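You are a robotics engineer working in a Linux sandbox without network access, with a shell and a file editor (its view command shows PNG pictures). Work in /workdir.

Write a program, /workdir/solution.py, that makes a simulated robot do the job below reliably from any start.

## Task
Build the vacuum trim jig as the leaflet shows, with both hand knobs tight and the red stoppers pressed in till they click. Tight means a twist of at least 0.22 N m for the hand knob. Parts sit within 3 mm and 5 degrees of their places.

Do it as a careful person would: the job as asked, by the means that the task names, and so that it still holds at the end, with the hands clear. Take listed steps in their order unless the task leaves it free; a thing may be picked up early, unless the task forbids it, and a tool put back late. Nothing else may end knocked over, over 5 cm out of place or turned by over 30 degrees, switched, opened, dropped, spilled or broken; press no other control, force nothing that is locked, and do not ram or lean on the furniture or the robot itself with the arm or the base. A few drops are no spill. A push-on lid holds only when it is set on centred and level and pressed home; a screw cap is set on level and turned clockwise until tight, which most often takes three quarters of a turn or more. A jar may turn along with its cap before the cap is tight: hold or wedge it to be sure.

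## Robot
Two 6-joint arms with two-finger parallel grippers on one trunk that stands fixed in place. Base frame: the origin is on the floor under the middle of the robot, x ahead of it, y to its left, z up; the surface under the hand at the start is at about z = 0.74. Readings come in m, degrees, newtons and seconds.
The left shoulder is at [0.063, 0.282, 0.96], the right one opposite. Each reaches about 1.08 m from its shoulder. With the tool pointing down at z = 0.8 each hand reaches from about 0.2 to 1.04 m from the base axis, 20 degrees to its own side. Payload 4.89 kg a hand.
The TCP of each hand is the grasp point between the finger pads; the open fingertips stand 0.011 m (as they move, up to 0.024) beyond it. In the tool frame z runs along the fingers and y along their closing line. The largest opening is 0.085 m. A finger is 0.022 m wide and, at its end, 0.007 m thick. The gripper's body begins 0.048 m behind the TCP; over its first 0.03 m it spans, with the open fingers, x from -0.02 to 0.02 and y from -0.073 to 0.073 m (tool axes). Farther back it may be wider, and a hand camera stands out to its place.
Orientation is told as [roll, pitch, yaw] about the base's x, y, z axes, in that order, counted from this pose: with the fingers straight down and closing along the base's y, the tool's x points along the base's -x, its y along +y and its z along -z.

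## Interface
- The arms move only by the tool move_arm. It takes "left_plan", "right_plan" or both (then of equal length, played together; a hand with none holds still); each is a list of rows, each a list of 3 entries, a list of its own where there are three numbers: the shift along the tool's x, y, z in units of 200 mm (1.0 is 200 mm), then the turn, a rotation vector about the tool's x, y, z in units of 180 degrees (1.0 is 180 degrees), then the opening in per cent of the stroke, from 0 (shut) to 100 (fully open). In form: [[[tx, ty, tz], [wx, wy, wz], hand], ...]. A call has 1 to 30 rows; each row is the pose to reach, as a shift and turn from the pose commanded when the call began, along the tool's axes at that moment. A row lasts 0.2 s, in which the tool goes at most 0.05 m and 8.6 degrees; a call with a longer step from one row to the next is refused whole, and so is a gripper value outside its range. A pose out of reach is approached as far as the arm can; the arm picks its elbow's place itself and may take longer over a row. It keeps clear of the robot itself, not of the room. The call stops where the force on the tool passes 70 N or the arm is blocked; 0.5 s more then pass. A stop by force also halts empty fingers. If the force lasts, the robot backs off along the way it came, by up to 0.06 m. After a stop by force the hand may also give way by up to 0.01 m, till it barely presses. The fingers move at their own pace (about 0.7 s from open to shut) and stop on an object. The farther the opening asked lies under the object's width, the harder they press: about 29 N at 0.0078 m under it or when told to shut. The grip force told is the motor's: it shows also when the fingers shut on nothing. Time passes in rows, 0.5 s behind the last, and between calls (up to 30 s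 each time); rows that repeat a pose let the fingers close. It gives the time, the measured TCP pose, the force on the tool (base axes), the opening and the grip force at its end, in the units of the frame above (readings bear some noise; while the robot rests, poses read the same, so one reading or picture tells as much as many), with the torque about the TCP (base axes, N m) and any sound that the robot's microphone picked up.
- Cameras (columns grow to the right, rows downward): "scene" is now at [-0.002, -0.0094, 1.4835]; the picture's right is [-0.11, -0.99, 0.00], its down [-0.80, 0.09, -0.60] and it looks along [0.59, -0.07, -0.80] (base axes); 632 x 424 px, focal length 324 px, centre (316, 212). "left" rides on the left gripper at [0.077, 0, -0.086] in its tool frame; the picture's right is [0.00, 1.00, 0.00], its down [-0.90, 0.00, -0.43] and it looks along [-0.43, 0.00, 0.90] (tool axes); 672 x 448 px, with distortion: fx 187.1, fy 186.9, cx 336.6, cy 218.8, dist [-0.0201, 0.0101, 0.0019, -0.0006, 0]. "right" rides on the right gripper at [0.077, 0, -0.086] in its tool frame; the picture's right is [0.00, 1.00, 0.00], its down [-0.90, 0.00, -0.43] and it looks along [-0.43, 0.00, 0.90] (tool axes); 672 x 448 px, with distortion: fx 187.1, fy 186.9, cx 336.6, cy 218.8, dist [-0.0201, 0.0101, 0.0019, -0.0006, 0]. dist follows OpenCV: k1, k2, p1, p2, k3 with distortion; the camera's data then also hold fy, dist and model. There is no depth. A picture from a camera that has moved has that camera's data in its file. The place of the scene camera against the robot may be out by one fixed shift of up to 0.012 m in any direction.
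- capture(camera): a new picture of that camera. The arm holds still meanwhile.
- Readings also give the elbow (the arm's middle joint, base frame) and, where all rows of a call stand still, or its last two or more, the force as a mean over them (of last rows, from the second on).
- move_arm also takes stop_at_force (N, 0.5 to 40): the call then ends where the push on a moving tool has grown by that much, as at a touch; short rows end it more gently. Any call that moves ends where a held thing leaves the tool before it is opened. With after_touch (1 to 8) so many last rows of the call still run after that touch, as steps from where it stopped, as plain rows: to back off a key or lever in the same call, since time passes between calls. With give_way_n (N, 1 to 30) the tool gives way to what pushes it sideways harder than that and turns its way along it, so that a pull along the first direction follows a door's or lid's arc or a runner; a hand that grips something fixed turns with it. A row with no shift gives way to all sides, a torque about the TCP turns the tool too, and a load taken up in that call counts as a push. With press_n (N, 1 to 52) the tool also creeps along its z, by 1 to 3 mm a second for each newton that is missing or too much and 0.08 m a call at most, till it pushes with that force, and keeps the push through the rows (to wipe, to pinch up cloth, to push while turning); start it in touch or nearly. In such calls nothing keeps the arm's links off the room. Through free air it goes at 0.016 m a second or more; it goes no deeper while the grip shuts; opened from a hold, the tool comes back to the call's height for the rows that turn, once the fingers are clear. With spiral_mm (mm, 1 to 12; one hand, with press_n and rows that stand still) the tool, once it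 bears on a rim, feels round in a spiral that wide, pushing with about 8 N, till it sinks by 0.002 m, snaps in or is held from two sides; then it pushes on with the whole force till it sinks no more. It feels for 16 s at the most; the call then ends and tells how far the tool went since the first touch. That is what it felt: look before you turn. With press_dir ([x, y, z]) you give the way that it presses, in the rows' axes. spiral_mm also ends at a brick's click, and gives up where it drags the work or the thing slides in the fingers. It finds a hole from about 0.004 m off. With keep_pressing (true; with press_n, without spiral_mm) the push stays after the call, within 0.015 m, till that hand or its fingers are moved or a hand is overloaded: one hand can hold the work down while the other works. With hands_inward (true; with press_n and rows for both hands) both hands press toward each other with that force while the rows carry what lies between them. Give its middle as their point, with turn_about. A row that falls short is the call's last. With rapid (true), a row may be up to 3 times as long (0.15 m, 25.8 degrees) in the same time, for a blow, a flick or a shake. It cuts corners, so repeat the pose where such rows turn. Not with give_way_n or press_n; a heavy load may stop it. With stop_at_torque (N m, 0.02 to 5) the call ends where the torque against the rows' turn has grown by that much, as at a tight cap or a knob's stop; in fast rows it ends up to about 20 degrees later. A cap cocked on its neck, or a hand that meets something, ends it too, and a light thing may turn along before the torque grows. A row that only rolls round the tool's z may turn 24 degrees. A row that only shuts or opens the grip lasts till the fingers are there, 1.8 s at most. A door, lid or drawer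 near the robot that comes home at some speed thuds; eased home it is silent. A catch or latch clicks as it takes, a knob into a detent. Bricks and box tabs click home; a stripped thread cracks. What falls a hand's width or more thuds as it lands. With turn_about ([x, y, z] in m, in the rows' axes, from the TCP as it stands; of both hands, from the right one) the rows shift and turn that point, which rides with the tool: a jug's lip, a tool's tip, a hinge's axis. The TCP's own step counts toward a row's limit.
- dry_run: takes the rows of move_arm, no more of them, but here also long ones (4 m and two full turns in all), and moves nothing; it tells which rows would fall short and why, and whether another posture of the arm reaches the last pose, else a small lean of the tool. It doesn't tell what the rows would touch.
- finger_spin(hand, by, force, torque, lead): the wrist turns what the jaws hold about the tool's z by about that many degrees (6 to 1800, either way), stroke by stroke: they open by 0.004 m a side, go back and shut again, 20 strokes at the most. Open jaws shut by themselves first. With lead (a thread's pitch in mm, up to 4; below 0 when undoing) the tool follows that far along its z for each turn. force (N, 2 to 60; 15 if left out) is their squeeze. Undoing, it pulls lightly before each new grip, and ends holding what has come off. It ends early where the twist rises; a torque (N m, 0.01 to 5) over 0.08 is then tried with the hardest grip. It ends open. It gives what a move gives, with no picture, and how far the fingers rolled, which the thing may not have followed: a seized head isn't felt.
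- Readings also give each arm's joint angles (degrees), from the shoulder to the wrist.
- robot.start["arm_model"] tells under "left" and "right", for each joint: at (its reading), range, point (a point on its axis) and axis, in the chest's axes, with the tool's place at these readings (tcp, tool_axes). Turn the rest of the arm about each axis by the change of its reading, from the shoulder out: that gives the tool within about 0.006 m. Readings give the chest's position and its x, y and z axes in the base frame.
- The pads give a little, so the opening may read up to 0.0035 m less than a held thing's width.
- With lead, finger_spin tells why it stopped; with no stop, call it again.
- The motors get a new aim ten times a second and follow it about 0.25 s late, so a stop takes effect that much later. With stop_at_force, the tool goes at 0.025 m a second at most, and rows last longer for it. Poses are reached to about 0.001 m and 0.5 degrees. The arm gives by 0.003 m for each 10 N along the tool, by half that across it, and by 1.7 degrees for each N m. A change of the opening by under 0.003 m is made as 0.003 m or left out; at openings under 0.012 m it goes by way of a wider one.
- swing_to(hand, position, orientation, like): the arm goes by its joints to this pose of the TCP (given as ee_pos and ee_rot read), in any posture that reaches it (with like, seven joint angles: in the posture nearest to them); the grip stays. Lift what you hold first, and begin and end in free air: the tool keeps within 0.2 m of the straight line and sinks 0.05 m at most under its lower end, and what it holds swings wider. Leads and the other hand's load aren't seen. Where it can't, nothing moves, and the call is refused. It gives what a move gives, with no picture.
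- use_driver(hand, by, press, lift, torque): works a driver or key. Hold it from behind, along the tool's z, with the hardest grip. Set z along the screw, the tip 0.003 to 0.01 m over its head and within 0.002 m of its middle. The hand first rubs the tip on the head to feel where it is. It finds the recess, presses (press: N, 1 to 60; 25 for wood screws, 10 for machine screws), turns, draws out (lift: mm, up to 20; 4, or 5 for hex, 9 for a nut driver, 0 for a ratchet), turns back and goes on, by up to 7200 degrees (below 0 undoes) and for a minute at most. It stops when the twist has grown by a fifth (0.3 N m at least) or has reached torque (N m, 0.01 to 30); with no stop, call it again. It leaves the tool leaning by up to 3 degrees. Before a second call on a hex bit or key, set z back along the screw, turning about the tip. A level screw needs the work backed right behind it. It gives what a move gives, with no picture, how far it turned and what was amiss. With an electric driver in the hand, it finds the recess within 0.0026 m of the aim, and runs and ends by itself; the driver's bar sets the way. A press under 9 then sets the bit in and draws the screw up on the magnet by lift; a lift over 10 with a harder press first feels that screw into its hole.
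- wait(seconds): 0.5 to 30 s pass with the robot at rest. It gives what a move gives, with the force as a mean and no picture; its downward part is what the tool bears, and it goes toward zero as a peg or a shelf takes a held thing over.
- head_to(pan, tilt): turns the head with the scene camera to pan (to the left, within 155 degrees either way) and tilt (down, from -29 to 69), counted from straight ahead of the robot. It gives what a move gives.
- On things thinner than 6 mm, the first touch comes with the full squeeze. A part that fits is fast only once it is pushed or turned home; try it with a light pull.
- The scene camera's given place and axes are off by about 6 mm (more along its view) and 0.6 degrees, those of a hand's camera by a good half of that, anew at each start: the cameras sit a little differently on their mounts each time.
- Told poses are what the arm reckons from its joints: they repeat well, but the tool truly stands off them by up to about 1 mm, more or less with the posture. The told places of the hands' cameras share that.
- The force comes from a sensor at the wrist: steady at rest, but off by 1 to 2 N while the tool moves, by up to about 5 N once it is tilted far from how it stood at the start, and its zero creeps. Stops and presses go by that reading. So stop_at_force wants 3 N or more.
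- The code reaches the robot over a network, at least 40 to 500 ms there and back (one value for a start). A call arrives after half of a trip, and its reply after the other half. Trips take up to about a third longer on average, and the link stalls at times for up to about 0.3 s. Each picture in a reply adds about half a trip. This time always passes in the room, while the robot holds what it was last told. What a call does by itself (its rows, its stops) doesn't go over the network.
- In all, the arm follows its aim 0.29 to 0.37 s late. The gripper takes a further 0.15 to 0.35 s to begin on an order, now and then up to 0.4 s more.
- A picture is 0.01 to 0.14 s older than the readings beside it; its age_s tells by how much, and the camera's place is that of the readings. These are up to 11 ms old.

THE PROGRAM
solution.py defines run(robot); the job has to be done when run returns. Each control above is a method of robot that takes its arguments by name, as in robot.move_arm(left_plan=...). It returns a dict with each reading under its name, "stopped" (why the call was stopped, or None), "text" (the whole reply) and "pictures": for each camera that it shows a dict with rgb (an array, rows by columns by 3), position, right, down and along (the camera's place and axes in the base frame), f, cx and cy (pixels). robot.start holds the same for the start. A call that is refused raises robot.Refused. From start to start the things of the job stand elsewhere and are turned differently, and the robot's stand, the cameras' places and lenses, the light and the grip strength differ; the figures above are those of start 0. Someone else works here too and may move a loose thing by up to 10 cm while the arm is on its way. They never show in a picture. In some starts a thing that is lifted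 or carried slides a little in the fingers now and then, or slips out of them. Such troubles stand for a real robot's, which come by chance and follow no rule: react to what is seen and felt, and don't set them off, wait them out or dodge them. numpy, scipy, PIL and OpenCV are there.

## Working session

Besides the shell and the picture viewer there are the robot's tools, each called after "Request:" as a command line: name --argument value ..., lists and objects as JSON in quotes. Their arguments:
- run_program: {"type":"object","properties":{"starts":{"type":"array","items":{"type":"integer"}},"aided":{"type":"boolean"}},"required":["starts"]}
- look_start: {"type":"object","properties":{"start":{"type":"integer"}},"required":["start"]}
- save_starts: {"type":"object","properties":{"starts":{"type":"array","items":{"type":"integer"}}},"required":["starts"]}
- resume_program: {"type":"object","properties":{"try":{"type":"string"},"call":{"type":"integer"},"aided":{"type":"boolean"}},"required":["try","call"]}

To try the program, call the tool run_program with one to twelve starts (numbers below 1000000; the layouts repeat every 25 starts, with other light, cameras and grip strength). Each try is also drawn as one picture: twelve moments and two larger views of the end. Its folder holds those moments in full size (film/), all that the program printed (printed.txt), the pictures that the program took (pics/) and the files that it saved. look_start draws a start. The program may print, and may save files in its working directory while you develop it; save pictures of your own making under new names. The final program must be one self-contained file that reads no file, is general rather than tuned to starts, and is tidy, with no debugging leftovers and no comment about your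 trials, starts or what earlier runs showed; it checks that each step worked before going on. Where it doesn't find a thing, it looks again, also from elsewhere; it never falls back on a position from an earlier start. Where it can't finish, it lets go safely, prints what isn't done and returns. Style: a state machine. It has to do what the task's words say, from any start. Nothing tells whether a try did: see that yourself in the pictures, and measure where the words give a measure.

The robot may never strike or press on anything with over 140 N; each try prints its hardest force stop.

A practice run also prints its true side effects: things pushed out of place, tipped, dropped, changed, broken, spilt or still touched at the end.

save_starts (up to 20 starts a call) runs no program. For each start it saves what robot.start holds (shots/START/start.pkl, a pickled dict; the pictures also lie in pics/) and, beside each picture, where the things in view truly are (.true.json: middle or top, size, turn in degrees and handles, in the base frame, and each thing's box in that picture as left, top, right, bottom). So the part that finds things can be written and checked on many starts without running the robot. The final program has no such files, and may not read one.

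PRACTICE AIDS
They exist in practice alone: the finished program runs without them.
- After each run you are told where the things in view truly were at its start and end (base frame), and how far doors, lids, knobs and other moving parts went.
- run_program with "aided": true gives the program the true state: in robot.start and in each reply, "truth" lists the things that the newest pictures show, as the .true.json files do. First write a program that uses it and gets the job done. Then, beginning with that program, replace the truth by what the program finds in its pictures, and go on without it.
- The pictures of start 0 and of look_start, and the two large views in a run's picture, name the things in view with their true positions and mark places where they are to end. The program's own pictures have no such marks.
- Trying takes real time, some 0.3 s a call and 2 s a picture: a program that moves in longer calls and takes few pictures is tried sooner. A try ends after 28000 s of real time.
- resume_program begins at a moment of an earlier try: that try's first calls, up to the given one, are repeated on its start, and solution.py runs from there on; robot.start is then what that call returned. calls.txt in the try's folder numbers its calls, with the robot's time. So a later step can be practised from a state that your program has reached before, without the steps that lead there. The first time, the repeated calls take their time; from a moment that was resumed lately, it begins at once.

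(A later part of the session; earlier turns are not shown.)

```bash
cd /workdir; cat src/a_kin.py src/b_shape.py
```

```text
from functools import cache, cached_property
from itertools import product

import numpy as np
import cv2
from scipy import ndimage, sparse
from scipy.optimize import linear_sum_assignment
from scipy.spatial.transform import Rotation

TABLE = 0.74
UP = np.array([0.0, 0.0, 1.0])
HANDS = ('left', 'right')


# ---------------------------------------------------------------- poses

def turn(axis, degrees):
    """Rotation matrix about 'x', 'y' or 'z'."""
    c, s = np.cos(np.radians(degrees)), np.sin(np.radians(degrees))
    return np.array({'x': [[1, 0, 0], [0, c, -s], [0, s, c]],
                     'y': [[c, 0, s], [0, 1, 0], [-s, 0, c]],
                     'z': [[c, -s, 0], [s, c, 0], [0, 0, 1]]}[axis], float)


def pose(p=(0, 0, 0), R=None):
    T = np.eye(4)
    T[:3, 3] = p
    if R is not None:
        T[:3, :3] = R
    return T


def flat_pose(x, y, z, yaw):
    return pose((x, y, z), turn('z', yaw))


def inverse(T):
    return pose(-T[:3, :3].T @ T[:3, 3], T[:3, :3].T)


def apply(T, points):
    return np.asarray(points, float) @ T[:3, :3].T + T[:3, 3]


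def shifted(T, step):
    return pose(T[:3, 3] + step, T[:3, :3])


def rotvec(R):
    return cv2.Rodrigues(np.ascontiguousarray(R))[0].ravel()


def from_rotvec(w):
    return cv2.Rodrigues(np.asarray(w, float))[0]


def unit(v):
    v = np.asarray(v, float)
    return v / np.maximum(np.linalg.norm(v, axis=-1, keepdims=True), 1e-12)


def angle_between(a, b):
    return np.degrees(np.arccos(np.clip(np.dot(unit(a), unit(b)), -1, 1)))


def aligning(a, b):
    """The least rotation that takes direction a to direction b."""
    axis = np.cross(a, b)
    if np.linalg.norm(axis) < 1e-9:
        return np.eye(3) if np.dot(a, b) > 0 else turn('x', 180)
    return from_rotvec(unit(axis) * np.radians(angle_between(a, b)))


def yaw_of(T):
    return np.degrees(np.arctan2(T[1, 0], T[0, 0]))


def wrap(degrees):
    return (degrees + 180) % 360 - 180


def gap(A, B):
    """Distance (m) and angle (degrees) between two poses."""
    return (np.linalg.norm(A[:3, 3] - B[:3, 3]),
            np.degrees(np.linalg.norm(rotvec(A[:3, :3].T @ B[:3, :3]))))


# ---------------------------------------------------------------- arm geometry

FINGERS_DOWN = np.diag([-1.0, 1.0, -1.0])
UPPER_ARM, FOREARM, WRIST_SIDE, WRIST_LINK, HAND_LENGTH = 0.425, 0.3922, 0.134, 0.100, 0.242
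CAMERA_MOUNT = pose((0.077, 0, -0.086), turn('y', -25.46) @ turn('z', 90))


class Kinematics:
    """One arm, described by its stance: pan, radius, height, pitch, roll and spin of the tool."""

    def __init__(self, hand, start):
        chest = pose(start['chest position'], np.array(start['chest axes']).T)
        self.shoulder = apply(chest, start['arm_model'][hand]['point'][0])
        self.side = 1 if hand == 'left' else -1

    def stance(self, T):
        wrist = T[:3, 3] - HAND_LENGTH * T[:3, 2] - self.shoulder
        span = np.hypot(wrist[0], wrist[1])
        pan = np.degrees(np.arctan2(wrist[1], wrist[0])
                         + self.side * np.arcsin(WRIST_SIDE / max(span, WRIST_SIDE)))
        back = turn('z', -pan)
        M = back @ T[:3, :3] @ FINGERS_DOWN
        angles = np.degrees([np.arctan2(M[0, 2], M[2, 2]), -np.arcsin(np.clip(M[1, 2], -1, 1)),
                             np.arctan2(M[1, 0], M[1, 1])])
        return np.array([pan, back[0] @ (T[:3, 3] - self.shoulder), T[2, 3], *angles])

    def tool(self, stance):
        pan, radius, height, pitch, roll, spin = stance
        M = turn('y', pitch) @ turn('x', roll) @ turn('z', spin) @ FINGERS_DOWN
        local = (radius, HAND_LENGTH * M[1, 2] - self.side * WRIST_SIDE, height - self.shoulder[2])
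        return pose(self.shoulder + turn('z', pan) @ local, turn('z', pan) @ M)

    def wrist_root(self, stance):
        """Where the forearm ends, in the arm's plane: radius and height from the shoulder."""
        pitch, roll = np.radians(stance[3:5])
        drop = HAND_LENGTH * np.cos(roll)
        return np.array([stance[1] + drop * np.sin(pitch) - WRIST_LINK * np.cos(pitch),
                         stance[2] - self.shoulder[2] + drop * np.cos(pitch) + WRIST_LINK * np.sin(pitch)])

    def slack(self, stance):
        """How much farther the arm could stretch; below zero where the stance is out of reach."""
        root = self.wrist_root(stance)
        if (abs(stance[0]) > 150 or not -50 <= stance[3] <= 62 or abs(stance[4]) > 66
                or abs(stance[5]) > 168 or root[0] < 0.07 or np.hypot(*root) < 0.17):
            return -1.0
        return UPPER_ARM + FOREARM - 0.005 - np.hypot(*root)

    def reaches(self, T):
        return self.slack(self.stance(T)) >= 0


# ---------------------------------------------------------------- shapes

MM = 0.001
SIDES = np.array([[np.cos(a), np.sin(a), 0] for a in np.arange(8) * np.pi / 8] + [[0, 0, 1]])
ALONG_X = pose(R=turn('y', 90))
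ALONG_Y = pose(R=turn('x', -90))


def rounded(length, width, corner=0.0):
    """Outline of a rectangle with round corners; with equal sizes and half of them as corner, a circle."""
    points = []
    for k, (sx, sy) in enumerate(((1, 1), (-1, 1), (-1, -1), (1, -1))):
        for a in np.radians(90 * k + np.linspace(0, 90, 13 if corner else 1)):
            points.append((sx * (length / 2 - corner) + corner * np.cos(a),
                           sy * (width / 2 - corner) + corner * np.sin(a)))
    return np.array(points + points[:1])


def circle(diameter):
    return rounded(diameter, diameter, diameter / 2)


def resample(line, spacing):
    """Evenly spaced points along a line, the directions there, and the length that each stands for."""
    run = np.r_[0, np.cumsum(np.linalg.norm(np.diff(line, axis=0), axis=1))]
    count = max(int(round(run[-1] / spacing)), 1)
    marks = (np.arange(count) + 0.5) * run[-1] / count
    before, points, after = (np.stack([np.interp(marks + shift, run, c) for c in line.T], 1)
                             for shift in (-0.2, 0, 0.2))
    return points, unit(after - before), np.full(count, run[-1] / count)


def crossing(solid, origins, rays):
    """Where rays enter and leave a convex solid, in units of their length."""
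    normals, low, high = solid
    origins, rays = (np.asarray(v, np.float32) for v in np.broadcast_arrays(origins, rays))
    start, rate = (normals @ v.reshape(-1, 3).T for v in (origins, rays))
    rate[rate == 0] = 1e-9
    a, b = (low - start) / rate, (high - start) / rate
    return np.minimum(a, b).max(0).reshape(rays.shape[:-1]), np.maximum(a, b).min(0).reshape(rays.shape[:-1])


class Shape:
    """Convex solids, with the edges and the coloured faces that a camera sees of them. Built in mm."""

    def __init__(self, spacing):
        self.spacing = spacing
        self.solids = []
        self.edges = np.zeros((0, 7))      # point, direction, length
        self.barrels = np.zeros((0, 8))    # point on the axis, axis, radius, length
        self.balls = []                    # middle, radius
        self.faces = np.zeros((0, 7))      # point, normal, area
        self.colours = np.zeros(0, object)
        self.corners = np.zeros((0, 3))

    def line(self, points, frame=np.eye(4), spacing=None):
        at, along, length = resample(np.array(points, float), spacing or self.spacing)
        self.edges = np.r_[self.edges, np.c_[apply(frame, at * MM), along @ frame[:3, :3].T, length * MM]]

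    def loop(self, outline, z, at=(0, 0), frame=np.eye(4)):
        spacing = min(self.spacing, np.ptp(outline, axis=0).max() / 4)
        self.line(np.c_[outline + at, np.full(len(outline), z)], frame, spacing)

    def paint(self, outline, z, colour, at=(0, 0), frame=np.eye(4)):
        """Draws an outline on a face and gives what it encloses another colour, or none."""
        self.loop(outline, z, at, frame)
        local = apply(inverse(frame), self.faces[:, :3]) / MM
        contour = (outline + at).astype(np.float32)
        inside = [abs(p[2] - z) < 0.1 and cv2.pointPolygonTest(contour, tuple(p[:2]), False) > 0 for p in local]
        self.colours[inside] = colour

    def solid(self, outline, low, high, at=(0, 0), frame=np.eye(4)):
        corners = np.concatenate([np.c_[outline + at, np.full(len(outline), z)] for z in (low, high)])
        corners = apply(frame, corners * MM)
        normals = SIDES @ frame[:3, :3].T
        extent = normals @ corners.T
        bounds = extent.min(1, keepdims=True) + 0.3 * MM, extent.max(1, keepdims=True) - 0.3 * MM
        self.solids.append([np.float32(a) for a in (normals, *bounds)])
        self.corners = np.r_[self.corners, corners]

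    def skin(self, outline, low, high, colour, at=(0, 0), frame=np.eye(4)):
        step = self.spacing * 1.5
        across = [resample(np.array([[a], [b]]), step) for a, b in zip(outline.min(0), outline.max(0))]
        contour = outline.astype(np.float32)
        area = across[0][2][0] * across[1][2][0]
        rows = [(x, y, z, 0, 0, side, area) for x in across[0][0][:, 0] for y in across[1][0][:, 0]
                if cv2.pointPolygonTest(contour, (x, y), False) > 0 for z, side in ((low, -1), (high, 1))]
        levels, _, heights = resample(np.array([[low], [high]], float), step)
        rows += [(*p, z, d[1], -d[0], 0, length * heights[0])
                 for p, d, length in zip(*resample(outline, step)) for z in levels[:, 0]]
        rows = np.array(rows)
        rows[:, :2] += at
        faces = np.c_[apply(frame, rows[:, :3] * MM), rows[:, 3:6] @ frame[:3, :3].T, rows[:, 6] * MM * MM]
        self.faces = np.r_[self.faces, faces]
        self.colours = np.r_[self.colours, np.full(len(faces), colour, object)]

    def block(self, length, width, low, high, colour, corner=0.0, at=(0, 0), frame=np.eye(4)):
        outline = rounded(length, width, corner)
        self.solid(outline, low, high, at, frame)
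        self.skin(outline, low, high, colour, at, frame)
        self.loop(outline, low, at, frame)
        self.loop(outline, high, at, frame)
        for x, y in {(sx * (length / 2 - corner) + at[0], sy * (width / 2 - corner) + at[1])
                     for sx in (-1, 1) for sy in (-1, 1)}:
            upright = np.array([(x, y, low), (x, y, high)], float)
            if corner:
                points, along, lengths = resample(upright, self.spacing)
                self.barrels = np.r_[self.barrels, np.c_[apply(frame, points * MM), along @ frame[:3, :3].T,
                                                         np.full(len(points), corner * MM), lengths * MM]]
            else:
                self.line(upright, frame)

    def rod(self, diameter, low, high, colour, at=(0, 0), frame=np.eye(4)):
        self.block(diameter, diameter, low, high, colour, diameter / 2, at, frame)

    def ball(self, diameter, z, colour):
        self.solid(circle(0.85 * diameter), z - 0.35 * diameter, z + 0.35 * diameter)
        self.skin(circle(0.85 * diameter), z - 0.4 * diameter, z + 0.4 * diameter, colour)
        self.balls.append((np.array([0, 0, z * MM]), diameter / 2 * MM))
        self.corners = np.r_[self.corners, [[0, 0, (z + diameter / 2) * MM]]]

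    @cached_property
    def middle(self):
        return (self.corners.min(0) + self.corners.max(0)) / 2

    @cached_property
    def radius(self):
        return np.linalg.norm(self.corners - self.middle, axis=1).max()

    def hides(self, points, eye):
        """Whether the solids lie between the points and the eye."""
        hidden = np.zeros(np.broadcast_shapes(points.shape, eye.shape)[:-1], bool)
        for solid in self.solids:
            enter, leave = crossing(solid, points, eye - points)
            hidden |= (enter < leave) & (leave > 0) & (enter < 1)
        return hidden

    def outline(self, eyes):
        """For each eye: the points of all edges, their directions and their lengths, zero where hidden."""
        eyes = eyes[:, None]
        groups = [(self.edges[:, :3], self.edges[:, 3:6], self.edges[:, 6])]
        middle, axis, radius = self.barrels[:, :3], self.barrels[:, 3:6], self.barrels[:, 6:7]
        sideways = np.cross(axis, eyes - middle)
        sine = np.minimum(radius / np.maximum(np.linalg.norm(sideways, axis=-1, keepdims=True), 1e-9), 1)
        sideways = unit(sideways)
        for sign in (-1, 1):
            outward = sine * np.cross(sideways, axis) + sign * np.sqrt(1 - sine ** 2) * sideways
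            groups.append((middle + radius * outward, axis, self.barrels[:, 7] * (sine[..., 0] < 1)))
        for middle, radius in self.balls:
            sight = unit(eyes - middle)
            first = unit(np.cross(sight, (0.31, 0.17, 0.93)))
            angles = np.arange(20)[:, None] * np.pi / 10
            outward = np.cos(angles) * first + np.sin(angles) * np.cross(sight, first)
            groups.append((middle + radius * outward, np.cross(sight, outward), np.full(20, radius * np.pi / 10)))
        points, along, length = (
            np.concatenate([np.broadcast_to(group[k], (len(eyes), group[2].shape[-1], *tail)) for group in groups], 1)
            for k, tail in enumerate(((3,), (3,), ())))
        return points, along, length * ~self.hides(points, eyes)

    def showing(self, eyes):
        """For each eye: the area that each face point shows to it."""
        points, eyes = self.faces[:, :3], eyes[:, None]
        facing = np.maximum((unit(eyes - points) * self.faces[:, 3:6]).sum(-1), 0)
        return facing * self.faces[:, 6] * self.colours.astype(bool) * ~self.hides(points, eyes)
```

```bash
cd /workdir; cat src/c_parts.py src/d_hand.py src/e_view.py
```

```text
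# ---------------------------------------------------------------- the parts

def base_shape():
    shape = Shape(4.0)
    shape.block(350, 190, 3, 25, 'wood', corner=6)
    shape.paint(rounded(160.3, 20), 25, 'yellow', (0, -79))
    for side in (-1, 1):
        shape.paint(rounded(261.2, 17), 25, None, (0, 52 * side))
        shape.paint(circle(16.5), 25, None, (153 * side, 66))
        shape.paint(circle(8.5), 25, None, (153 * side, -66))
        shape.rod(7.7, 30, 112.5, None, (80 * side, 0))
    return shape


def rack_shape():
    shape = Shape(4.0)
    shape.block(340, 90, 0, 19, 'board', corner=5)
    for y in (-24, 24):
        for x, diameter in ((-140, 11.6), (-84, 9.6), (84, 12.7), (140, 17.8)):
            shape.paint(circle(diameter), 19, None, (x, y))
        for x in (-28, 28):
            shape.rod(6, 19, 25, None, (x, y))
    return shape


def rest_shape():
    shape = Shape(4.0)
    shape.block(80, 16, 0, 4, 'wood')
    for x in (-45, 45):
        shape.block(10, 120, 0, 14, 'wood', at=(x, 0))
    return shape


def leaflet_shape():
    shape = Shape(8.0)
    shape.block(420, 297, -3, 0, 'white', at=(0, 148.5), frame=pose((0, -0.0965, 0.002), turn('x', 62)))
    shape.solid(rounded(420, 100), 0, 160, (0, 47))
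    return shape


def long_wall_shape():
    shape = Shape(3.0)
    shape.solid(rounded(260, 11), 0, 63, (0, -2.5))
    shape.skin(rounded(260, 16), 0, 63, 'brown')
    top = [(-130, -8), (-130, 8)]
    for x in (-115, 0, 115):
        top += [(x - 8, 8), (x - 8, 3), (x + 8, 3), (x + 8, 8)]
    top += [(130, 8), (130, -8), (-130, -8)]
    for a, b in zip(top, top[1:]):
        if a[1] == b[1] == 8:
            shape.solid(rounded(b[0] - a[0], 10), 0, 63, ((a[0] + b[0]) / 2, 3))
        if a[1] != 3:
            shape.line([(*a, 0), (*a, 63)])
        for z in (0, 63):
            shape.line([(*a, z), (*b, z)], spacing=2.0 if np.hypot(*np.subtract(a, b)) < 20 else 4.0)
    return shape


def cross_wall_shape(holes=False, nipple=False):
    shape = Shape(3.0)
    shape.block(15, 97, 0, 55, 'wood')
    if holes:
        for x in (-7.5, 7.5):
            for y in (-22, 22):
                shape.paint(circle(24), x, None, (-24.5, y), ALONG_X)
    if nipple:
        shape.paint(circle(7.5), -7.5, None, (-27, 0), ALONG_X)
        shape.rod(17.5, 7.5, 12, 'brass', (-27, 0), ALONG_X)
        shape.rod(11.5, 12, 29.3, 'brass', (-27, 0), ALONG_X)
    return shape


def gasket_shape():
    shape = Shape(4.0)
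    shape.skin(rounded(260, 120), 0, 4, 'green')
    for z in (0, 4):
        shape.loop(rounded(260, 120), z)
        shape.paint(rounded(132, 88), z, None)
        for side in (-1, 1):
            shape.paint(rounded(13, 88), z, None, (100.5 * side, 0))
    for side in (-1, 1):
        for z in (0, 4):
            shape.paint(circle(9.6), z, None, (80 * side, 0))
        shape.solid(rounded(260, 16), 0, 4, (0, 52 * side))
        shape.solid(rounded(28, 100), 0, 4, (80 * side, 0))
        shape.solid(rounded(23, 100), 0, 4, (118.5 * side, 0))
    return shape


def nest_shape():
    shape = Shape(4.0)
    shape.block(270, 128, 0, 12, 'black', corner=10)
    shape.block(96, 42, 12, 28, 'black', corner=10)
    shape.paint(rounded(250.8, 110.8, 15.9), 12, None)
    shape.paint(rounded(245.2, 105.2, 13.1), 12, 'black')
    for side in (-1, 1):
        shape.paint(circle(9.9), 12, None, (80 * side, 0))
        shape.paint(circle(12), 12, None, (62 * side, -32))
        shape.paint(circle(10.5), 28, None, (28 * side, 0))
    return shape


def crown_shape():
    shape = Shape(2.5)
    shape.block(96, 42, 0, 22, 'yellow', corner=10)
    shape.paint(rounded(84.3, 30.3, 9.5), 22, None)
    shape.paint(rounded(79.7, 25.7, 7.2), 22, 'yellow')
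    for side in (-1, 1):
        for z in (0, 22):
            shape.paint(circle(11), z, None, (28 * side, 0))
    return shape


def turned_shape(colour, steps, bore=None):
    """A round part from its steps, each a diameter and the height of its top."""
    shape, low = Shape(1.8), 0
    for diameter, high in steps:
        shape.rod(diameter, low, high, colour)
        low = high
    for z in (0, low) if bore else ():
        shape.paint(circle(bore), z, None)
    return shape


def ball_shape():
    shape = turned_shape('steel', [(7.5, 14), (15.5, 24), (6, 28.5)])
    shape.ball(12, 34, 'steel')
    return shape


def knob_shape():
    shape = Shape(2.2)
    shape.rod(18, 0, 2, 'brass')
    shape.paint(circle(8), 0, None)
    shape.rod(19.6, 2, 14, 'black')
    shape.block(44, 12, 14.3, 29.7, 'black', corner=3)
    return shape


SHAPES = {'base': base_shape(), 'rack': rack_shape(), 'rest': rest_shape(), 'leaflet': leaflet_shape(),
          'long wall': long_wall_shape(),
          'plain wall': cross_wall_shape(), 'baffle': cross_wall_shape(holes=True),
          'hose wall': cross_wall_shape(nipple=True), 'gasket': gasket_shape(), 'nest': nest_shape(),
          'crown': crown_shape(), 'ball': ball_shape(), 'knob': knob_shape(),
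          'bushing': turned_shape('brass', [(15.6, 15.5), (24, 24)], bore=9.3),
          'stopper': turned_shape('red', [(10.6, 9), (17.6, 21)]),
          'ring': turned_shape('steel', [(22, 10)], bore=8.6), 'dowel': turned_shape('steel', [(9.2, 34)])}


# ---------------------------------------------------------------- the hand's own shape

def fingertip(width):
    """How far the fingertips stand beyond the TCP at an opening."""
    return np.sqrt(0.0605 ** 2 - (width / 2 - 0.0051) ** 2) - 0.0362


def finger_prisms(width):
    """Pad, backing and linkage of the finger on the +y side: outlines in y and z, and half widths in x (mm)."""
    inner, tip = width / 2 / MM, fingertip(width) / MM
    knee = np.interp(inner, (0, 24, 43), (56, 64, 61)), np.interp(inner, (0, 24, 43), (-61, -73, -86))
    return [([(inner, tip), (inner + 7, tip), (inner + 7, tip - 38), (inner, tip - 38)], 11),
            ([(inner + 7, tip - 5), (inner + 13, tip - 6), (inner + 13, tip - 38), (inner + 7, tip - 38)], 8),
            ([(inner + 2, tip - 37), (inner + 15, tip - 37), (inner + 29, tip - 44), (inner + 29, tip - 54),
              (inner + 2, tip - 54)], 16),
            ([(inner + 29, tip - 46), (knee[0] + 8, knee[1] + 2), (knee[0] + 4, knee[1] - 7),
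              (knee[0] - 9, knee[1] - 3), (inner + 17, tip - 50)], 19),
            ([(inner + 2, tip - 48), (inner + 15, tip - 52), (22, -82), (6, -80)], 19.5)]


def prism(outline, half, offset=0.0):
    """Corners of a prism over an outline in the tool's y and z, from sizes in mm."""
    return np.concatenate([np.c_[np.full(len(outline), offset + x), outline] for x in (-half, half)]) * MM


def finger_hulls(width):
    """The convex pieces of both fingers and the palm, in the tool's frame."""
    hulls = [prism(np.array(outline) * (side, 1), half) for outline, half in finger_prisms(width) for side in (-1, 1)]
    return hulls + [np.r_[prism([(-19, -47), (19, -47)], 12), prism([(-38, -75), (38, -75), (38, -97), (-38, -97)], 19)]]


# ---------------------------------------------------------------- pictures

HUES = {'red': (-20, 17, 0.35), 'brown': (17, 51, 0.2), 'board': (42, 63, 0.22), 'wood': (48, 92, 0.17),
        'brass': (66, 110, 0.35), 'yellow': (68, 110, 0.38), 'green': (125, 175, 0.22)}


def ramp(value, low, high):
    return np.clip((value - low) / (high - low), 0, 1)


def likeness(colour, rgb):
    """How well pixels, scaled so that the bench is 1, agree with a material's colour: from 0 to 1."""
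    red, green, blue = np.moveaxis(np.log(np.maximum(rgb, 0) + 0.08), -1, 0)
    light, depth = (red + green + blue) / 3, np.hypot(red - green, green - blue)
    if colour == 'black':
        return ramp(light, 0, -0.5) * ramp(depth + 0.25 * np.minimum(light, 0), 0.2, 0.08)
    if colour == 'steel':
        return ramp(depth + 0.15 * np.minimum(light, 0), 0.36, 0.16) * ramp(light, -1.2, -0.7)
    if colour == 'white':
        return ramp(np.minimum(np.minimum(red, green), blue), 0.05, 0.45)
    hue = np.degrees(np.arctan2(green - blue, red - green))
    low, high, least = HUES[colour]
    least = least * (1 - 0.55 * ramp(light, 0.3, 0.6))
    return ramp(hue, low - 4, low + 4) * ramp(hue, high + 4, high - 4) * ramp(depth, 0.7 * least, 1.3 * least)


def worth_of(colour, alike):
    """What a patch of a likeness says for a part: a rare colour says much for it, a common one little."""
    against, favour = {'steel': (-0.6, 0.0), 'wood': (-0.3, 0.05), 'black': (-0.5, 0.35)}.get(colour, (-0.6, 0.6))
    return against + (favour - against) * alike


def edge_field(image, scale):
    """Edge strength from 0 to 1 as a vector at twice the edge normal's angle, in two channels."""
    dx, dy = (cv2.Sobel(image, cv2.CV_32F, *order, scale=1 / 8) for order in ((1, 0), (0, 1)))
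    xx, yy, xy = (dx * dx).sum(-1), (dy * dy).sum(-1), (dx * dy).sum(-1)
    return np.dstack([xx - yy, 2 * xy]) / (xx + yy + scale ** 2)[..., None]


def doubled(along):
    """The edge field that edges with these directions in the picture would give."""
    x, y = np.moveaxis(unit(along), -1, 0)
    return np.stack([y * y - x * x, -2 * x * y], -1)


class Camera:
    """What stays the same from picture to picture: a camera's place on its hand and its colour of the bench."""

    def __init__(self):
        self.mount = CAMERA_MOUNT.copy()
        self.white = np.full(3, 128, np.float32)

    def balance(self, views, points):
        """Takes the commonest colour at these points of the bench as neutral."""
        samples = []
        for view in views:
            pixels = view.project(points)
            samples.append(view.sample(pixels[None])[0][view.shows(pixels)] * self.white)
        samples = np.concatenate(samples) + 1
        samples = samples[samples[:, 1] > 0.5 * np.median(samples[:, 1])]
        tints = np.diff(np.log(samples), axis=1)
        tint = np.zeros(2)
        for width in (0.25, 0.2, 0.15, 0.1, 0.07, 0.05, 0.05):
            near = np.linalg.norm(tints - tint, axis=1) < width
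            tint = np.median(tints[near], axis=0) if near.any() else tint
        self.white = np.float32(np.median(samples[near] if near.any() else samples, axis=0))


class View:
    """One picture, and where it was taken from."""

    def __init__(self, picture, camera, width=None):
        self.rgb, self.camera = picture['rgb'], camera
        told = pose(picture['position'], np.array([picture[k] for k in ('right', 'down', 'along')]).T)
        told[:3, :3] = from_rotvec(rotvec(told[:3, :3]))
        self.tool = told @ inverse(CAMERA_MOUNT)
        self.focal = np.array([picture['f'], picture.get('fy', picture['f'])])
        self.centre = np.array([picture['cx'], picture['cy']])
        self.distortion = picture.get('dist', np.zeros(5))
        self.width = width
        self.mask_fingers()

    @property
    def place(self):
        return self.tool @ self.camera.mount

    @property
    def eye(self):
        return self.place[:3, 3]

    @cached_property
    def smooth(self):
        return cv2.GaussianBlur(self.rgb.astype(np.float32), (0, 0), 0.6)

    def mask_fingers(self):
        hidden = np.zeros(self.rgb.shape[:2], np.uint8)
        for corners in [] if self.width is None else finger_hulls(self.width):
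            local = apply(inverse(self.camera.mount), corners)
            pixels = local[:, :2] / np.maximum(local[:, 2:], 0.004) * self.focal + self.centre
            cv2.fillConvexPoly(hidden, cv2.convexHull(np.rint(pixels).astype(np.int32)), 1)
        self.open = np.pad(cv2.dilate(hidden, np.ones((5, 5), np.uint8))[3:-3, 3:-3] == 0, 3)

    def project(self, points):
        local = apply(inverse(self.place), points)
        depth = np.maximum(local[..., 2], 0.2 * np.hypot(local[..., 0], local[..., 1]) + 1e-6)
        x, y = local[..., 0] / depth, local[..., 1] / depth
        k1, k2, p1, p2, _ = self.distortion
        r = x * x + y * y
        gain = 1 + r * (k1 + k2 * r)
        bent = np.stack([x * gain + 2 * p1 * x * y + p2 * (r + 2 * x * x),
                         y * gain + 2 * p2 * x * y + p1 * (r + 2 * y * y)], -1)
        return bent * self.focal + self.centre

    def shows(self, pixels):
        column, row = (np.clip(np.rint(pixels[..., k]), 0, self.open.shape[1 - k] - 1).astype(int) for k in (0, 1))
        return self.open[row, column]

    def sees(self, points, others=()):
        seen = self.shows(self.project(points))
        seen[seen] = ~hidden_by(others, points[seen], self.eye)
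        return seen

    def sample(self, pixels, mode=cv2.INTER_LINEAR):
        return cv2.remap(self.smooth, np.float32(pixels), None, mode,
                         borderMode=cv2.BORDER_REPLICATE) / self.camera.white


class Thing:
    """A part or a piece of the bench's furniture, and where it is."""

    def __init__(self, kind, T):
        self.kind, self.shape, self.pose = kind, SHAPES[kind], T

    @property
    def middle(self):
        return apply(self.pose, self.shape.middle)

    @property
    def corners(self):
        return apply(self.pose, self.shape.corners)


def hidden_by(things, points, eye):
    """Whether any of the things lies between the points and the eye."""
    hidden = np.zeros(len(points), bool)
    sights = unit(points - eye)
    for thing in things:
        towards = thing.middle - eye
        near = np.flatnonzero((sights @ towards) ** 2 > towards @ towards - thing.shape.radius ** 2)
        if len(near):
            back = inverse(thing.pose)
            hidden[near] |= thing.shape.hides(apply(back, points[near]), apply(back, eye))
    return hidden


# ---------------------------------------------------------------- fitting shapes to pictures

def edge_offsets(view, thing, reach, others=()):
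    """Looks across each visible edge of a thing, by reach pixels, for the edge in the picture.

    Gives a row for each edge point: the point, how its offset grows as it moves (pixels per m),
    the offset, how clear the edge is there, and the length that the point stands for.
    """
    T = thing.pose
    points, along, length = (a[0] for a in thing.shape.outline(apply(inverse(T), view.eye)[None]))
    points, along = apply(T, points), along @ T[:3, :3].T
    seen = length > 0
    seen[seen] = view.sees(points[seen], others)
    if not seen.any():
        return np.zeros((0, 9))
    points, along, length = points[seen], along[seen], length[seen]
    pixels = view.project(points)
    rates = (view.project(points[:, None] + np.eye(3) * 1e-4) - pixels[:, None]) / 1e-4
    tangent = np.einsum('ni,nij->nj', along, rates)
    span = np.minimum(np.linalg.norm(tangent, axis=1) * length / 3, 1.5)
    tangent = unit(tangent)
    normal = tangent[:, ::-1] * (1, -1)
    span *= view.shows(pixels + 2 * normal) & view.shows(pixels - 2 * normal)
    steps = np.arange(-np.ceil(reach * 2) - 3, np.ceil(reach * 2) + 4) / 2
    line = pixels[:, None] + steps[:, None] * normal[:, None]
    before, after = (view.sample(line + side * tangent[:, None], cv2.INTER_CUBIC) for side in (-0.6, 0.6))
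    profile = (before + after) / 2
    slope = np.linalg.norm(profile[:, 2:] - profile[:, :-2], axis=2)
    skew = np.linalg.norm(after - before, axis=2)[:, 2:-2] / 1.2
    left, middle, right = slope[:, :-2], slope[:, 1:-1], slope[:, 2:]
    clear = np.maximum(middle ** 2 - 1.5 * skew ** 2, 0) / (middle ** 2 + 0.05 ** 2)
    clear *= (middle >= left) & (middle >= right)
    pick = np.arange(len(points)), (clear * middle ** 0.3 * np.exp(-(steps[2:-2] / reach) ** 2)).argmax(1)
    bend = np.maximum(2 * middle[pick] - left[pick] - right[pick], 1e-6)
    offset = steps[2:-2][pick[1]] + np.clip((right[pick] - left[pick]) / bend / 4, -0.25, 0.25)
    return np.c_[points, np.einsum('nij,nj->ni', rates, normal), offset, clear[pick], span]


def levers(rows, about):
    """How the offsets of edge points grow with a shift and a turn about a point."""
    return np.c_[rows[:, 3:6], np.cross(rows[:, :3] - about, rows[:, 3:6])]


def robust_step(J, rows, reach, prior, pull=0):
    """Least squares that lets go of stray edges; prior and pull draw the answer to where it is expected."""
    offset, step = rows[:, 6], np.zeros(J.shape[1])
    for _ in range(4):
        weight = rows[:, 7] * rows[:, 8] / (1 + ((offset - J @ step) / (0.35 * reach)) ** 2) ** 2
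        step = np.linalg.solve(J.T @ (J * weight[:, None]) + prior, J.T @ (weight * offset) + pull)
    return step


def twisted(T, twist, about):
    R = from_rotvec(twist[3:])
    return pose(R @ (T[:3, 3] - about) + about + twist[:3], R @ T[:3, :3])


def spread(shift, degrees):
    """Expected errors of a pose along and about three axes."""
    return np.r_[np.broadcast_to(shift, 3), np.radians(np.broadcast_to(degrees, 3))]


FLAT = spread((0.02, 0.02, 1e-5), (0.001, 0.001, 10))
FREE = spread(0.01, 20)
WIDE, NEAR = (7, 5, 3.5, 2.5, 1.8, 1.4), (3.5, 2.5, 1.8, 1.4, 1.4)


def refine(views, group, errors, reaches, others=(), axes=np.eye(3)):
    """Moves a group of things as one body till their edges lie on those in the pictures."""
    turned = np.kron(np.eye(2), axes)
    prior, total = turned @ np.diag(errors ** -2.0) @ turned.T, np.zeros(6)
    for reach in reaches:
        about = group[0].middle
        rows = np.concatenate([edge_offsets(view, thing, reach, [t for t in (*group, *others) if t is not thing])
                               for view in views for thing in group])
        step = robust_step(levers(rows, about), rows, reach, prior, -prior @ total)
        total += step
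        for thing in group:
            thing.pose = twisted(thing.pose, step, about)


def calibrate(views, things, reaches):
    """Finds where the cameras truly sit on the hands, together with things that lie flat on the bench."""
    cameras = list(dict.fromkeys(view.camera for view in views))
    prior = np.diag(np.concatenate([FLAT] * len(things) + [spread(0.006, 0.3)] * len(cameras)) ** -2.0)
    for reach in reaches:
        blocks, jacobians = [], []
        for view in views:
            for k, thing in enumerate(things):
                rows = edge_offsets(view, thing, reach, [t for t in things if t is not thing])
                J = np.zeros((len(rows), len(things) + len(cameras), 6))
                J[:, k] = levers(rows, thing.middle)
                J[:, len(things) + cameras.index(view.camera)] = (
                    -levers(rows, view.eye) @ np.kron(np.eye(2), view.place[:3, :3]))
                blocks.append(rows)
                jacobians.append(J.reshape(len(rows), len(prior)))
        steps = robust_step(np.concatenate(jacobians), np.concatenate(blocks), reach, prior).reshape(-1, 6)
        for thing, step in zip(things, steps):
            thing.pose = twisted(thing.pose, step, thing.middle)
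        for camera, step in zip(cameras, steps[len(things):]):
            camera.mount = camera.mount @ pose(step[:3], from_rotvec(step[3:]))
    for view in views:
        view.mask_fingers()


class Rating:
    """How well pictures bear out a thing at its pose: the shares of its edges and its colour that they show."""

    def __init__(self, views, thing, others=()):
        found = agreed = self.length = self.area = self.evidence = 0.0
        shape = thing.shape
        for view in views:
            rows = edge_offsets(view, thing, 1.4, others)
            found += (rows[:, 7] * rows[:, 8] * np.exp(-rows[:, 6] ** 2)).sum()
            self.length += rows[:, 8].sum()
            points = apply(thing.pose, shape.faces[:, :3])
            area = shape.showing(apply(inverse(thing.pose), view.eye)[None])[0]
            area[area > 0] *= view.sees(points[area > 0], others)
            area *= (view.focal[0] / np.linalg.norm(points - view.eye, axis=1) / 3) ** 2
            for colour in set(shape.colours[area > 0]):
                mine = (shape.colours == colour) & (area > 0)
                alike = likeness(colour, view.sample(view.project(points[mine])[None])[0])
                agreed += area[mine] @ alike
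                self.evidence += area[mine] @ worth_of(colour, alike)
            self.area += area.sum()
        self.edges = found / max(self.length, 1)
        self.colour = agreed / max(self.area, 1)
        self.evidence += found - 0.3 * self.length
```

```bash
cd /workdir; cat src/f_find.py src/g_small.py src/xrig.py src/x3.py
```

```text
# ---------------------------------------------------------------- finding large parts

def grid(frame, xs, ys, z):
    return apply(frame, np.stack([*np.meshgrid(xs, ys), np.full((len(ys), len(xs)), z)], -1))


class Region:
    """A rectangle of the bench, in the frame of a pose on its top."""

    def __init__(self, frame, x_range, y_range):
        self.frame, self.x_range, self.y_range = frame, x_range, y_range

    def points(self, pitch, z=0.0):
        return grid(self.frame, np.arange(*self.x_range, pitch), np.arange(*self.y_range, pitch), z)


def peaks(score, count, apart):
    """Rows and columns of the highest local maxima."""
    top = (score == ndimage.maximum_filter(score, 2 * apart + 1)) & (score > 0)
    return np.argwhere(top)[np.argsort(-score[top])[:count]]


def flat_candidates(views, kind, rest, level, region, count, others):
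    """Poses where a part's face at a level over the bench shows alike in all views; rest is how it lies."""
    pitch, shape = 0.003, SHAPES[kind]
    edges, faces = apply(rest, shape.edges[:, :3]), apply(rest, shape.faces[:, :3])
    on_edge = np.abs(edges[:, 2] - level) < MM
    on_face = (np.abs(faces[:, 2] - level) < MM) & (shape.faces[:, 3:6] @ rest[2, :3] > 0.9) & shape.colours.astype(bool)
    names, counts = np.unique(shape.colours[on_face], return_counts=True)
    colour = names[counts.argmax()]
    on_face &= shape.colours == colour
    points = region.points(pitch, level)
    field, weights = np.zeros(points.shape, np.float32), np.zeros(points.shape[:2], np.float32)
    for view in views:
        steep = unit(view.eye - points)[..., 2]
        pixels = view.project(points)
        weight = view.shows(pixels) * ramp(steep, 0.3, 1) ** 2
        image = view.sample(pixels)
        field += weight[..., None] * np.dstack([edge_field(image, 0.08), likeness(colour, image) - 0.7])
        weights += weight
    field /= weights[..., None] + 0.02
    half = int(np.linalg.norm(edges[on_edge, :2], axis=1).max() / pitch) + 3
    field = np.pad(field, ((half, half), (half, half), (0, 0)))
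    best, best_yaw = np.full(weights.shape, -np.inf), np.zeros(weights.shape)
    for yaw in np.arange(0, 180, min(75 / half, 5)):
        R = turn('z', yaw)
        template = np.zeros((2 * half + 1, 2 * half + 1, 3), np.float32)
        column, row = np.rint((edges[on_edge] @ R.T)[:, :2] / pitch + half).astype(int).T
        along = (shape.edges[on_edge, 3:6] @ (R @ rest[:3, :3]).T)[:, :2]
        share = shape.edges[on_edge, 6:] / shape.edges[on_edge, 6].sum()
        np.add.at(template[..., :2], (row, column), doubled(along) * share)
        column, row = np.rint((faces[on_face] @ R.T)[:, :2] / pitch + half).astype(int).T
        np.add.at(template[..., 2], (row, column), 0.7 / on_face.sum())
        score = cv2.matchTemplate(field, cv2.GaussianBlur(template, (0, 0), 0.6), cv2.TM_CCORR)
        best_yaw[score > best] = yaw
        best = np.maximum(best, score)
    for thing in others:
        best[thing.shape.hides(apply(inverse(thing.pose), points - (level - 0.01) * UP), np.array([0, 0, 1.0]))] = -1
    return [pose(points[row, column] - level * UP, region.frame[:3, :3] @ turn('z', best_yaw[row, column])) @ rest
            for row, column in peaks(best, count, 6)]


def nearest_views(views, thing, count):
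    """The views that show most of a thing."""
    points = apply(thing.pose, thing.shape.edges[::4, :3])
    worth = [(view.sees(points) / np.linalg.norm(points - view.eye, axis=1) ** 2).sum() for view in views]
    return [views[k] for k in np.argsort(worth)[::-1][:count]]


def find_flat(views, kinds, rest, level, region, count, others):
    """Rated guesses at parts of one outline, of any of these kinds and turned either way, the best first."""
    guesses = []
    for T in flat_candidates(views, kinds[0], rest, level, region, count, others):
        first = Thing(kinds[0], T)
        mine = nearest_views(views, first, 6)
        refine(mine, [first], FLAT, (4, 2.5, 1.8), others)
        for kind in kinds:
            for flip in (0, 180):
                thing = Thing(kind, twisted(first.pose, np.r_[0, 0, 0, 0, 0, np.radians(flip)], first.middle))
                refine(mine, [thing], FLAT, (1.8, 1.4), others)
                guesses.append((Rating(mine, thing, others), thing))
    return sorted(guesses, key=lambda guess: -guess[0].evidence)


def find_leaflet(view, bench):
    """The leaflet's stand behind the base, as the pose whose page is brightest against what lies round it."""
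    rim = SHAPES['leaflet'].edges[::4, :3]
    page = SHAPES['leaflet'].edges[:, :3].mean(0)
    best = bench @ pose((0, 0.3, 0))
    for step, counts in ((0.02, (14, 6, 4)), (0.008, (4, 4, 3)), (0.003, (4, 4, 3))):
        poses = np.array([best @ flat_pose(x * step, y * step, 0, yaw * step * 250)
                          for x, y, yaw in product(*(range(-n, n + 1) for n in counts))])
        inside, outside = (np.einsum('hij,nj->hni', poses[:, :3, :3], page + (1 + k * (3 * step + 0.015)) * (rim - page))
                           + poses[:, None, :3, 3] for k in (-1, 1))
        within, without = view.project(inside), view.project(outside)
        whiter = likeness('white', view.sample(within)) - likeness('white', view.sample(without))
        best = poses[(whiter * view.shows(within) * view.shows(without)).sum(1).argmax()]
    return Thing('leaflet', best)


# ---------------------------------------------------------------- finding small parts

RESTING_TILTS = {'ball': (0, 92), 'bushing': (0, 77, 180), 'stopper': (0, 69, 180), 'dowel': (0, 90),
                 'ring': (0, 90), 'knob': (0, 102, 180)}
SMALL = tuple(RESTING_TILTS)
TWO_ENDED = ('dowel', 'ring')


def novelty(view, known):
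    """Where a picture shows edges of many directions that no known thing accounts for."""
    explained = (~view.open).astype(np.uint8)
    for thing in known:
        points, _, length = (a[0] for a in thing.shape.outline(apply(inverse(thing.pose), view.eye)[None]))
        points = apply(thing.pose, points[length > 0])
        points = points[view.sees(points, [t for t in known if t is not thing])]
        for pixel in np.rint(view.project(points)).astype(int).tolist():
            cv2.circle(explained, pixel, 3, 1, -1)
    field = edge_field(cv2.GaussianBlur(view.smooth, (0, 0), 0.6) / view.camera.white, 0.07) * (explained == 0)[..., None]
    strength = cv2.GaussianBlur(np.linalg.norm(field, axis=2), (0, 0), 5)
    return strength - 0.8 * np.linalg.norm(cv2.GaussianBlur(field, (0, 0), 5), axis=2)


def loose_spots(views, known, region, levels, count):
    """Points in space where all views agree that something unknown lies."""
    pitch = 0.004
    points = np.array([region.points(pitch, level) for level in levels])
    total, weights = np.zeros(points.shape[:3]), np.zeros(points.shape[:3])
    for view in views:
        seen = np.linalg.norm(points - view.eye, axis=-1) < 0.33
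        seen[seen] = view.sees(points[seen], known)
        column, row = np.rint(view.project(points[seen])).astype(int).T
        weight = np.linalg.norm(points[seen] - view.eye, axis=1) ** -3
        total[seen] += weight * np.log(novelty(view, known)[row, column] + 0.02)
        weights[seen] += weight
    score = np.exp((total + 15 * np.log(0.02)) / (weights + 15)) - 0.04
    return [points[score[:, row, column].argmax(), row, column] for row, column in peaks(score.max(0), count, 3)]


@cache
def attitudes(kind):
    """Rotations that cover all ways in which a small part can lie."""
    count, spins = (200, range(0, 180, 15)) if kind == 'knob' else (420, [0])
    heights, bearings = 1 - 2 * np.arange(count) / (count - 1), np.arange(count) * 137.508
    return np.array([turn('z', bearing) @ turn('x', np.degrees(np.arccos(height))) @ turn('z', spin)
                     for height, bearing in zip(heights, bearings) for spin in spins
                     if height > -0.01 or kind not in TWO_ENDED])


class Patch:
    """The part of a view round a point, as a camera aimed at that point would show it, at 1 mm a pixel."""

    BODY, SHIFT = 30, 18

    def __init__(self, view, centre, others):
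        self.sight = centre - view.eye
        self.distance = np.linalg.norm(self.sight)
        self.axes = aligning(UP, unit(self.sight))
        self.zoom = view.focal[0] / self.distance * MM / 3
        steps = np.arange(-self.BODY - self.SHIFT, self.BODY + self.SHIFT + 1) * MM
        points = grid(pose(centre, self.axes), steps, steps, 0)
        self.image = view.sample(view.project(points))
        nearer = points + (view.eye - points) * 0.02 / self.distance
        self.seen = view.sees(nearer.reshape(-1, 3), [t for t in others if t.kind in SMALL or t.middle[2] > centre[2]])
        self.seen = self.seen.reshape(points.shape[:2])

    def amount(self, colour):
        """The area in square mm that has this colour, near the middle."""
        core = slice(self.SHIFT + 10, -self.SHIFT - 10)
        return (likeness(colour, self.image) * self.seen)[core, core].sum()

    def cells(self, offsets):
        local = offsets @ self.axes
        xy = local[..., :2] * self.distance / (self.distance + local[..., 2:])
        column, row = np.moveaxis(np.clip(np.rint(xy / MM), -self.BODY, self.BODY).astype(int) + self.BODY, -1, 0)
        return row * (2 * self.BODY + 1) + column

    def scores(self, shape, rotations, offsets):
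        """The evidence for a shape in each of the rotations, with its middle at each of the offsets."""
        side = 2 * self.BODY + 1
        colours = sorted(set(shape.colours) - {None})
        layers = np.dstack([edge_field(self.image, 0.04), np.ones(self.seen.shape)]
                           + [worth_of(c, likeness(c, self.image)) for c in colours]) * self.seen[..., None]
        layers = cv2.GaussianBlur(np.float32(layers), (0, 0), 0.8)
        windows = np.lib.stride_tricks.sliding_window_view(layers, (side, side), (0, 1))[::2, ::2]
        eyes = shape.middle - self.sight @ rotations
        points, along, length = shape.outline(eyes)
        along = (along @ rotations.transpose(0, 2, 1) @ self.axes)[..., :2]
        length = length * np.linalg.norm(along, axis=-1) / MM * self.zoom
        edge_cells = self.cells((points - shape.middle) @ rotations.transpose(0, 2, 1))
        face_cells = self.cells((shape.faces[:, :3] - shape.middle) @ rotations.transpose(0, 2, 1))
        face_layer = 3 + np.array([colours.index(c) if c else 0 for c in shape.colours])
        direction = doubled(along)
        values = np.c_[length * direction[..., 0], length * direction[..., 1], -0.2 * length,
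                       shape.showing(eyes) / MM ** 2 * self.zoom ** 2]
        cells = np.c_[edge_cells, edge_cells + side ** 2, edge_cells + 2 * side ** 2, face_cells + face_layer * side ** 2]
        used = values != 0
        templates = sparse.csr_matrix((np.float32(values[used]), cells[used], np.r_[0, np.cumsum(used.sum(1))]),
                                      (len(rotations), layers.shape[2] * side ** 2))
        scores = templates @ np.ascontiguousarray(windows.reshape(len(windows) ** 2, -1).T)
        shifts = np.clip(np.rint((offsets @ self.axes)[:, :2] / MM / 2 + self.SHIFT / 2), 0, self.SHIFT).astype(int)
        return scores[:, shifts[:, 1] * (self.SHIFT + 1) + shifts[:, 0]]


def views_of(views, point, count, others):
    """The nearest views that see a point, from sides as different as may be."""
    around = point + np.r_[np.eye(3), -np.eye(3)[:2]] * 0.008
    worth = {view: view.sees(around, others).mean() ** 2 / np.linalg.norm(point - view.eye) ** 2 for view in views}
    chosen = []
    while len(chosen) < count and worth and max(worth.values()) > 0:
        best = max(worth, key=worth.get)
        chosen.append(best)
        worth = {view: value * ramp(angle_between(view.eye - point, best.eye - point), -5, 25)
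                 for view, value in worth.items() if view is not best}
    return chosen


def top_of(things, points):
    """The height of the highest of the things, or of the bench, at these points."""
    top = np.full(len(points), TABLE)
    for thing in things:
        near = np.flatnonzero(np.linalg.norm((points - thing.middle)[:, :2], axis=1) < thing.shape.radius)
        back = inverse(thing.pose)
        above = apply(back, np.c_[points[near, :2], np.full(len(near), 2.0)])
        for solid in thing.shape.solids if len(near) else ():
            enter, leave = crossing(solid, above, -back[:3, 2])
            top[near] = np.maximum(top[near], np.where(enter < leave, 2.0003 - enter, 0))
    return top


def settled(views, thing, others):
    """Refines a small part; where it lies about as such parts come to rest, it is taken to lie just so."""
    refine(views, [thing], FREE, NEAR, others)
    free = Rating(views, thing, others)
    R = thing.pose[:3, :3]
    for tilt in RESTING_TILTS[thing.kind] + (180,) * (thing.kind in TWO_ENDED):
        bearing = np.degrees(np.arctan2(R[1, 2], R[0, 2])) + 90 if 0 < tilt < 180 else yaw_of(R)
        rest = turn('z', bearing) @ turn('x', tilt)
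        if thing.kind == 'knob' and R[:, 0] @ rest[:, 0] < 0:
            rest = rest @ turn('z', 180)
        off = gap(pose(R=R), pose(R=rest))[1] if thing.kind == 'knob' else angle_between(R[:, 2], rest[:, 2])
        if off < (25 if tilt % 180 == 0 else 12):
            resting = Thing(thing.kind, pose(thing.middle - rest @ thing.shape.middle, rest))
            refine(views, [resting], spread(0.005, (0.001, 0.001, 10)), NEAR, others)
            rating = Rating(views, resting, others)
            if rating.evidence > free.evidence - 0.045 * free.length:
                return rating, resting
    return free, thing


def identify(views, spot, kinds, others):
    """Rated guesses at the small part near a spot, the best for each of the kinds that its colour allows."""
    views = views_of(views, spot, 4, others)
    patches = [Patch(view, spot, others) for view in views]
    if len(patches) < 2:
        return []
    steps = np.arange(-10, 11, 2) * MM
    offsets = np.array(list(product(steps, steps, np.arange(-22, 13, 2) * MM)))
    ground = top_of(others, grid(pose(spot), 3 * steps, 3 * steps, 0).reshape(-1, 3)).max()
    guesses = []
    for kind in kinds:
        shape, rotations = SHAPES[kind], attitudes(kind)
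        colour, least = {'stopper': ('red', 60), 'bushing': ('brass', 80), 'knob': ('black', 150)}.get(kind, ('steel', 60))
        if np.mean([patch.amount(colour) for patch in patches]) < least:
            continue
        scores = sum(patch.scores(shape, rotations, offsets) for patch in patches)
        foot = (rotations[:, 2] @ (shape.corners - shape.middle).T).min(1)[:, None] + spot[2] + offsets[:, 2]
        scores[(foot < TABLE - 0.003) | (foot > ground + 0.004)] = -np.inf
        best, place = scores.max(1), scores.argmax(1)
        tries = []
        for _ in range(4 if kind == 'knob' else 2):
            k = best.argmax()
            R = rotations[k]
            tries.append(settled(views, Thing(kind, pose(spot + offsets[place[k]] - R @ shape.middle, R)), others))
            alike = rotations[:, :, 2] @ R[:, 2] > 0.9
            best[alike & (np.abs(rotations[:, :, 0] @ R[:, 0]) > 0.9) if kind == 'knob' else alike] = -np.inf
        guesses.append(max(tries, key=lambda guess: guess[0].evidence))
    return sorted(guesses, key=lambda guess: -guess[0].evidence)
import json, time, builtins
_log=open('log.txt','w')
def print(*a): builtins.print(*a,file=_log,flush=True)
class Arm:
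    def __init__(s,rig,hand):
        s.rig=rig; s.hand=hand; s.kin=Kinematics(hand,rig.reading); s.aim=s.measured(); s.opening=100
    def measured(s):
        r=s.rig.reading
        return pose(r[s.hand+'_ee_pos'],Rotation.from_euler('xyz',r[s.hand+'_ee_rot'],degrees=True).as_matrix()@FINGERS_DOWN)
    def play(s,poses,**kw):
        for k in range(0,len(poses),30):
            back=inverse(s.aim); rows=[]
            for T in poses[k:k+30]:
                D=back@T; rows.append([(D[:3,3]/0.2).tolist(),(rotvec(D[:3,:3])/np.pi).tolist(),s.opening])
            s.rig.reading=s.rig.robot.move_arm(**{s.hand+'_plan':rows},**kw); s.aim=poses[k:k+30][-1]
            if s.rig.reading['stopped']: print('STOP',s.rig.reading['stopped']); s.aim=s.measured(); return
    def travel(s,T,step=0.09,ang=20):
        a,b=s.kin.stance(s.aim),s.kin.stance(T)
        n=1
        while True:
            u=np.arange(n+1)/n; u=u*u*(3-2*u)
            P=[s.kin.tool(a+(b-a)*t) for t in u]
            g=np.array([gap(P[i],P[i+1]) for i in range(n)])
            if g[:,0].max()<=step and g[:,1].max()<=ang: break
            n+=1
        t=time.time();c=s.rig.reading['clock']
        s.play(P[1:]+[T],rapid=True)
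        D=inverse(T)@s.measured()
        print('travel',s.hand,b.round(2),n,'err',(D[:3,3]*1e3).round(1),np.degrees(rotvec(D[:3,:3])).round(2),'sim %.1f real %.1f'%(s.rig.reading['clock']-c,time.time()-t))
class Rig:
    def __init__(s,robot):
        s.robot=robot; s.reading=robot.start; s.arms={h:Arm(s,h) for h in HANDS}; s.log=[]
    def cap(s,c,tag):
        t=time.time()
        r=s.robot.capture(camera=c); p=r['pictures'][c]
        if c!='scene':
            D=inverse(s.arms[c].aim@CAMERA_MOUNT)@pose(p['position'],np.array([p['right'],p['down'],p['along']]).T)
            print('  cap',tag,(D[:3,3]*1e3).round(1),np.degrees(rotvec(D[:3,:3])).round(2),p['age_s'],'real %.1f'%(time.time()-t), [k for k in r if 'ee_' in k])
        s.log.append(dict(tag=tag,cam=c,pic=p,truth=r.get('truth'),aim=None if c=='scene' else s.arms[c].aim))
def run(robot):
    import pickle
    rig=Rig(robot); L,R=rig.arms['left'],rig.arms['right']
    print(robot.start['arm_model']['left']['range'])
    def frame(z,y): 
        z=unit(z); y=unit(y); return np.array([np.cross(y,z),y,z]).T
    z=unit([0,-np.sin(np.radians(58)),-np.cos(np.radians(58))])
    up=unit(np.cross(z,[1,0,0])); up=up if up[2]>0 else -up
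    R.travel(R.kin.tool([-20,0.45,1.15,0,0,0]))
    out=[]
    for name,y in (('face',np.cross(z,-up)),('side',up),('side',-up)):
        T=pose((0.45,-0.03,0.98),frame(z,y))
        print(name,L.kin.stance(T),L.kin.slack(L.kin.stance(T)))
        if not L.kin.reaches(T): continue
        L.travel(T)
        best=None
        for sp in range(0,360,15):
            Rc=frame(-up,np.cos(np.radians(sp))*np.array([1,0,0])+np.sin(np.radians(sp))*z)
            C=pose(apply(T,(0,0,-0.04))+up*0.2,Rc)
            W=C@pose((-0.077,0,0.086))
            if R.kin.reaches(W) and (best is None or W[:3,0]@-z>best[0]): best=(W[:3,0]@-z,W)
        print(best[0],R.kin.stance(best[1]))
        R.travel(best[1])
        for o in ((100,55,25,0) if name=='face' else (25,)):
            L.opening=o; L.play([L.aim]*6)
            w=rig.reading['left_width']
            out.append(dict(name=name,w=w,T=L.aim,pic=robot.capture(camera='right')['pictures']['right'],own=robot.capture(camera='left')['pictures']['left']))
            print(rig.reading['text'])
        R.travel(R.kin.tool([-20,0.45,1.15,0,0,0]))
    pickle.dump(out,open('hand.pkl','wb'))
```

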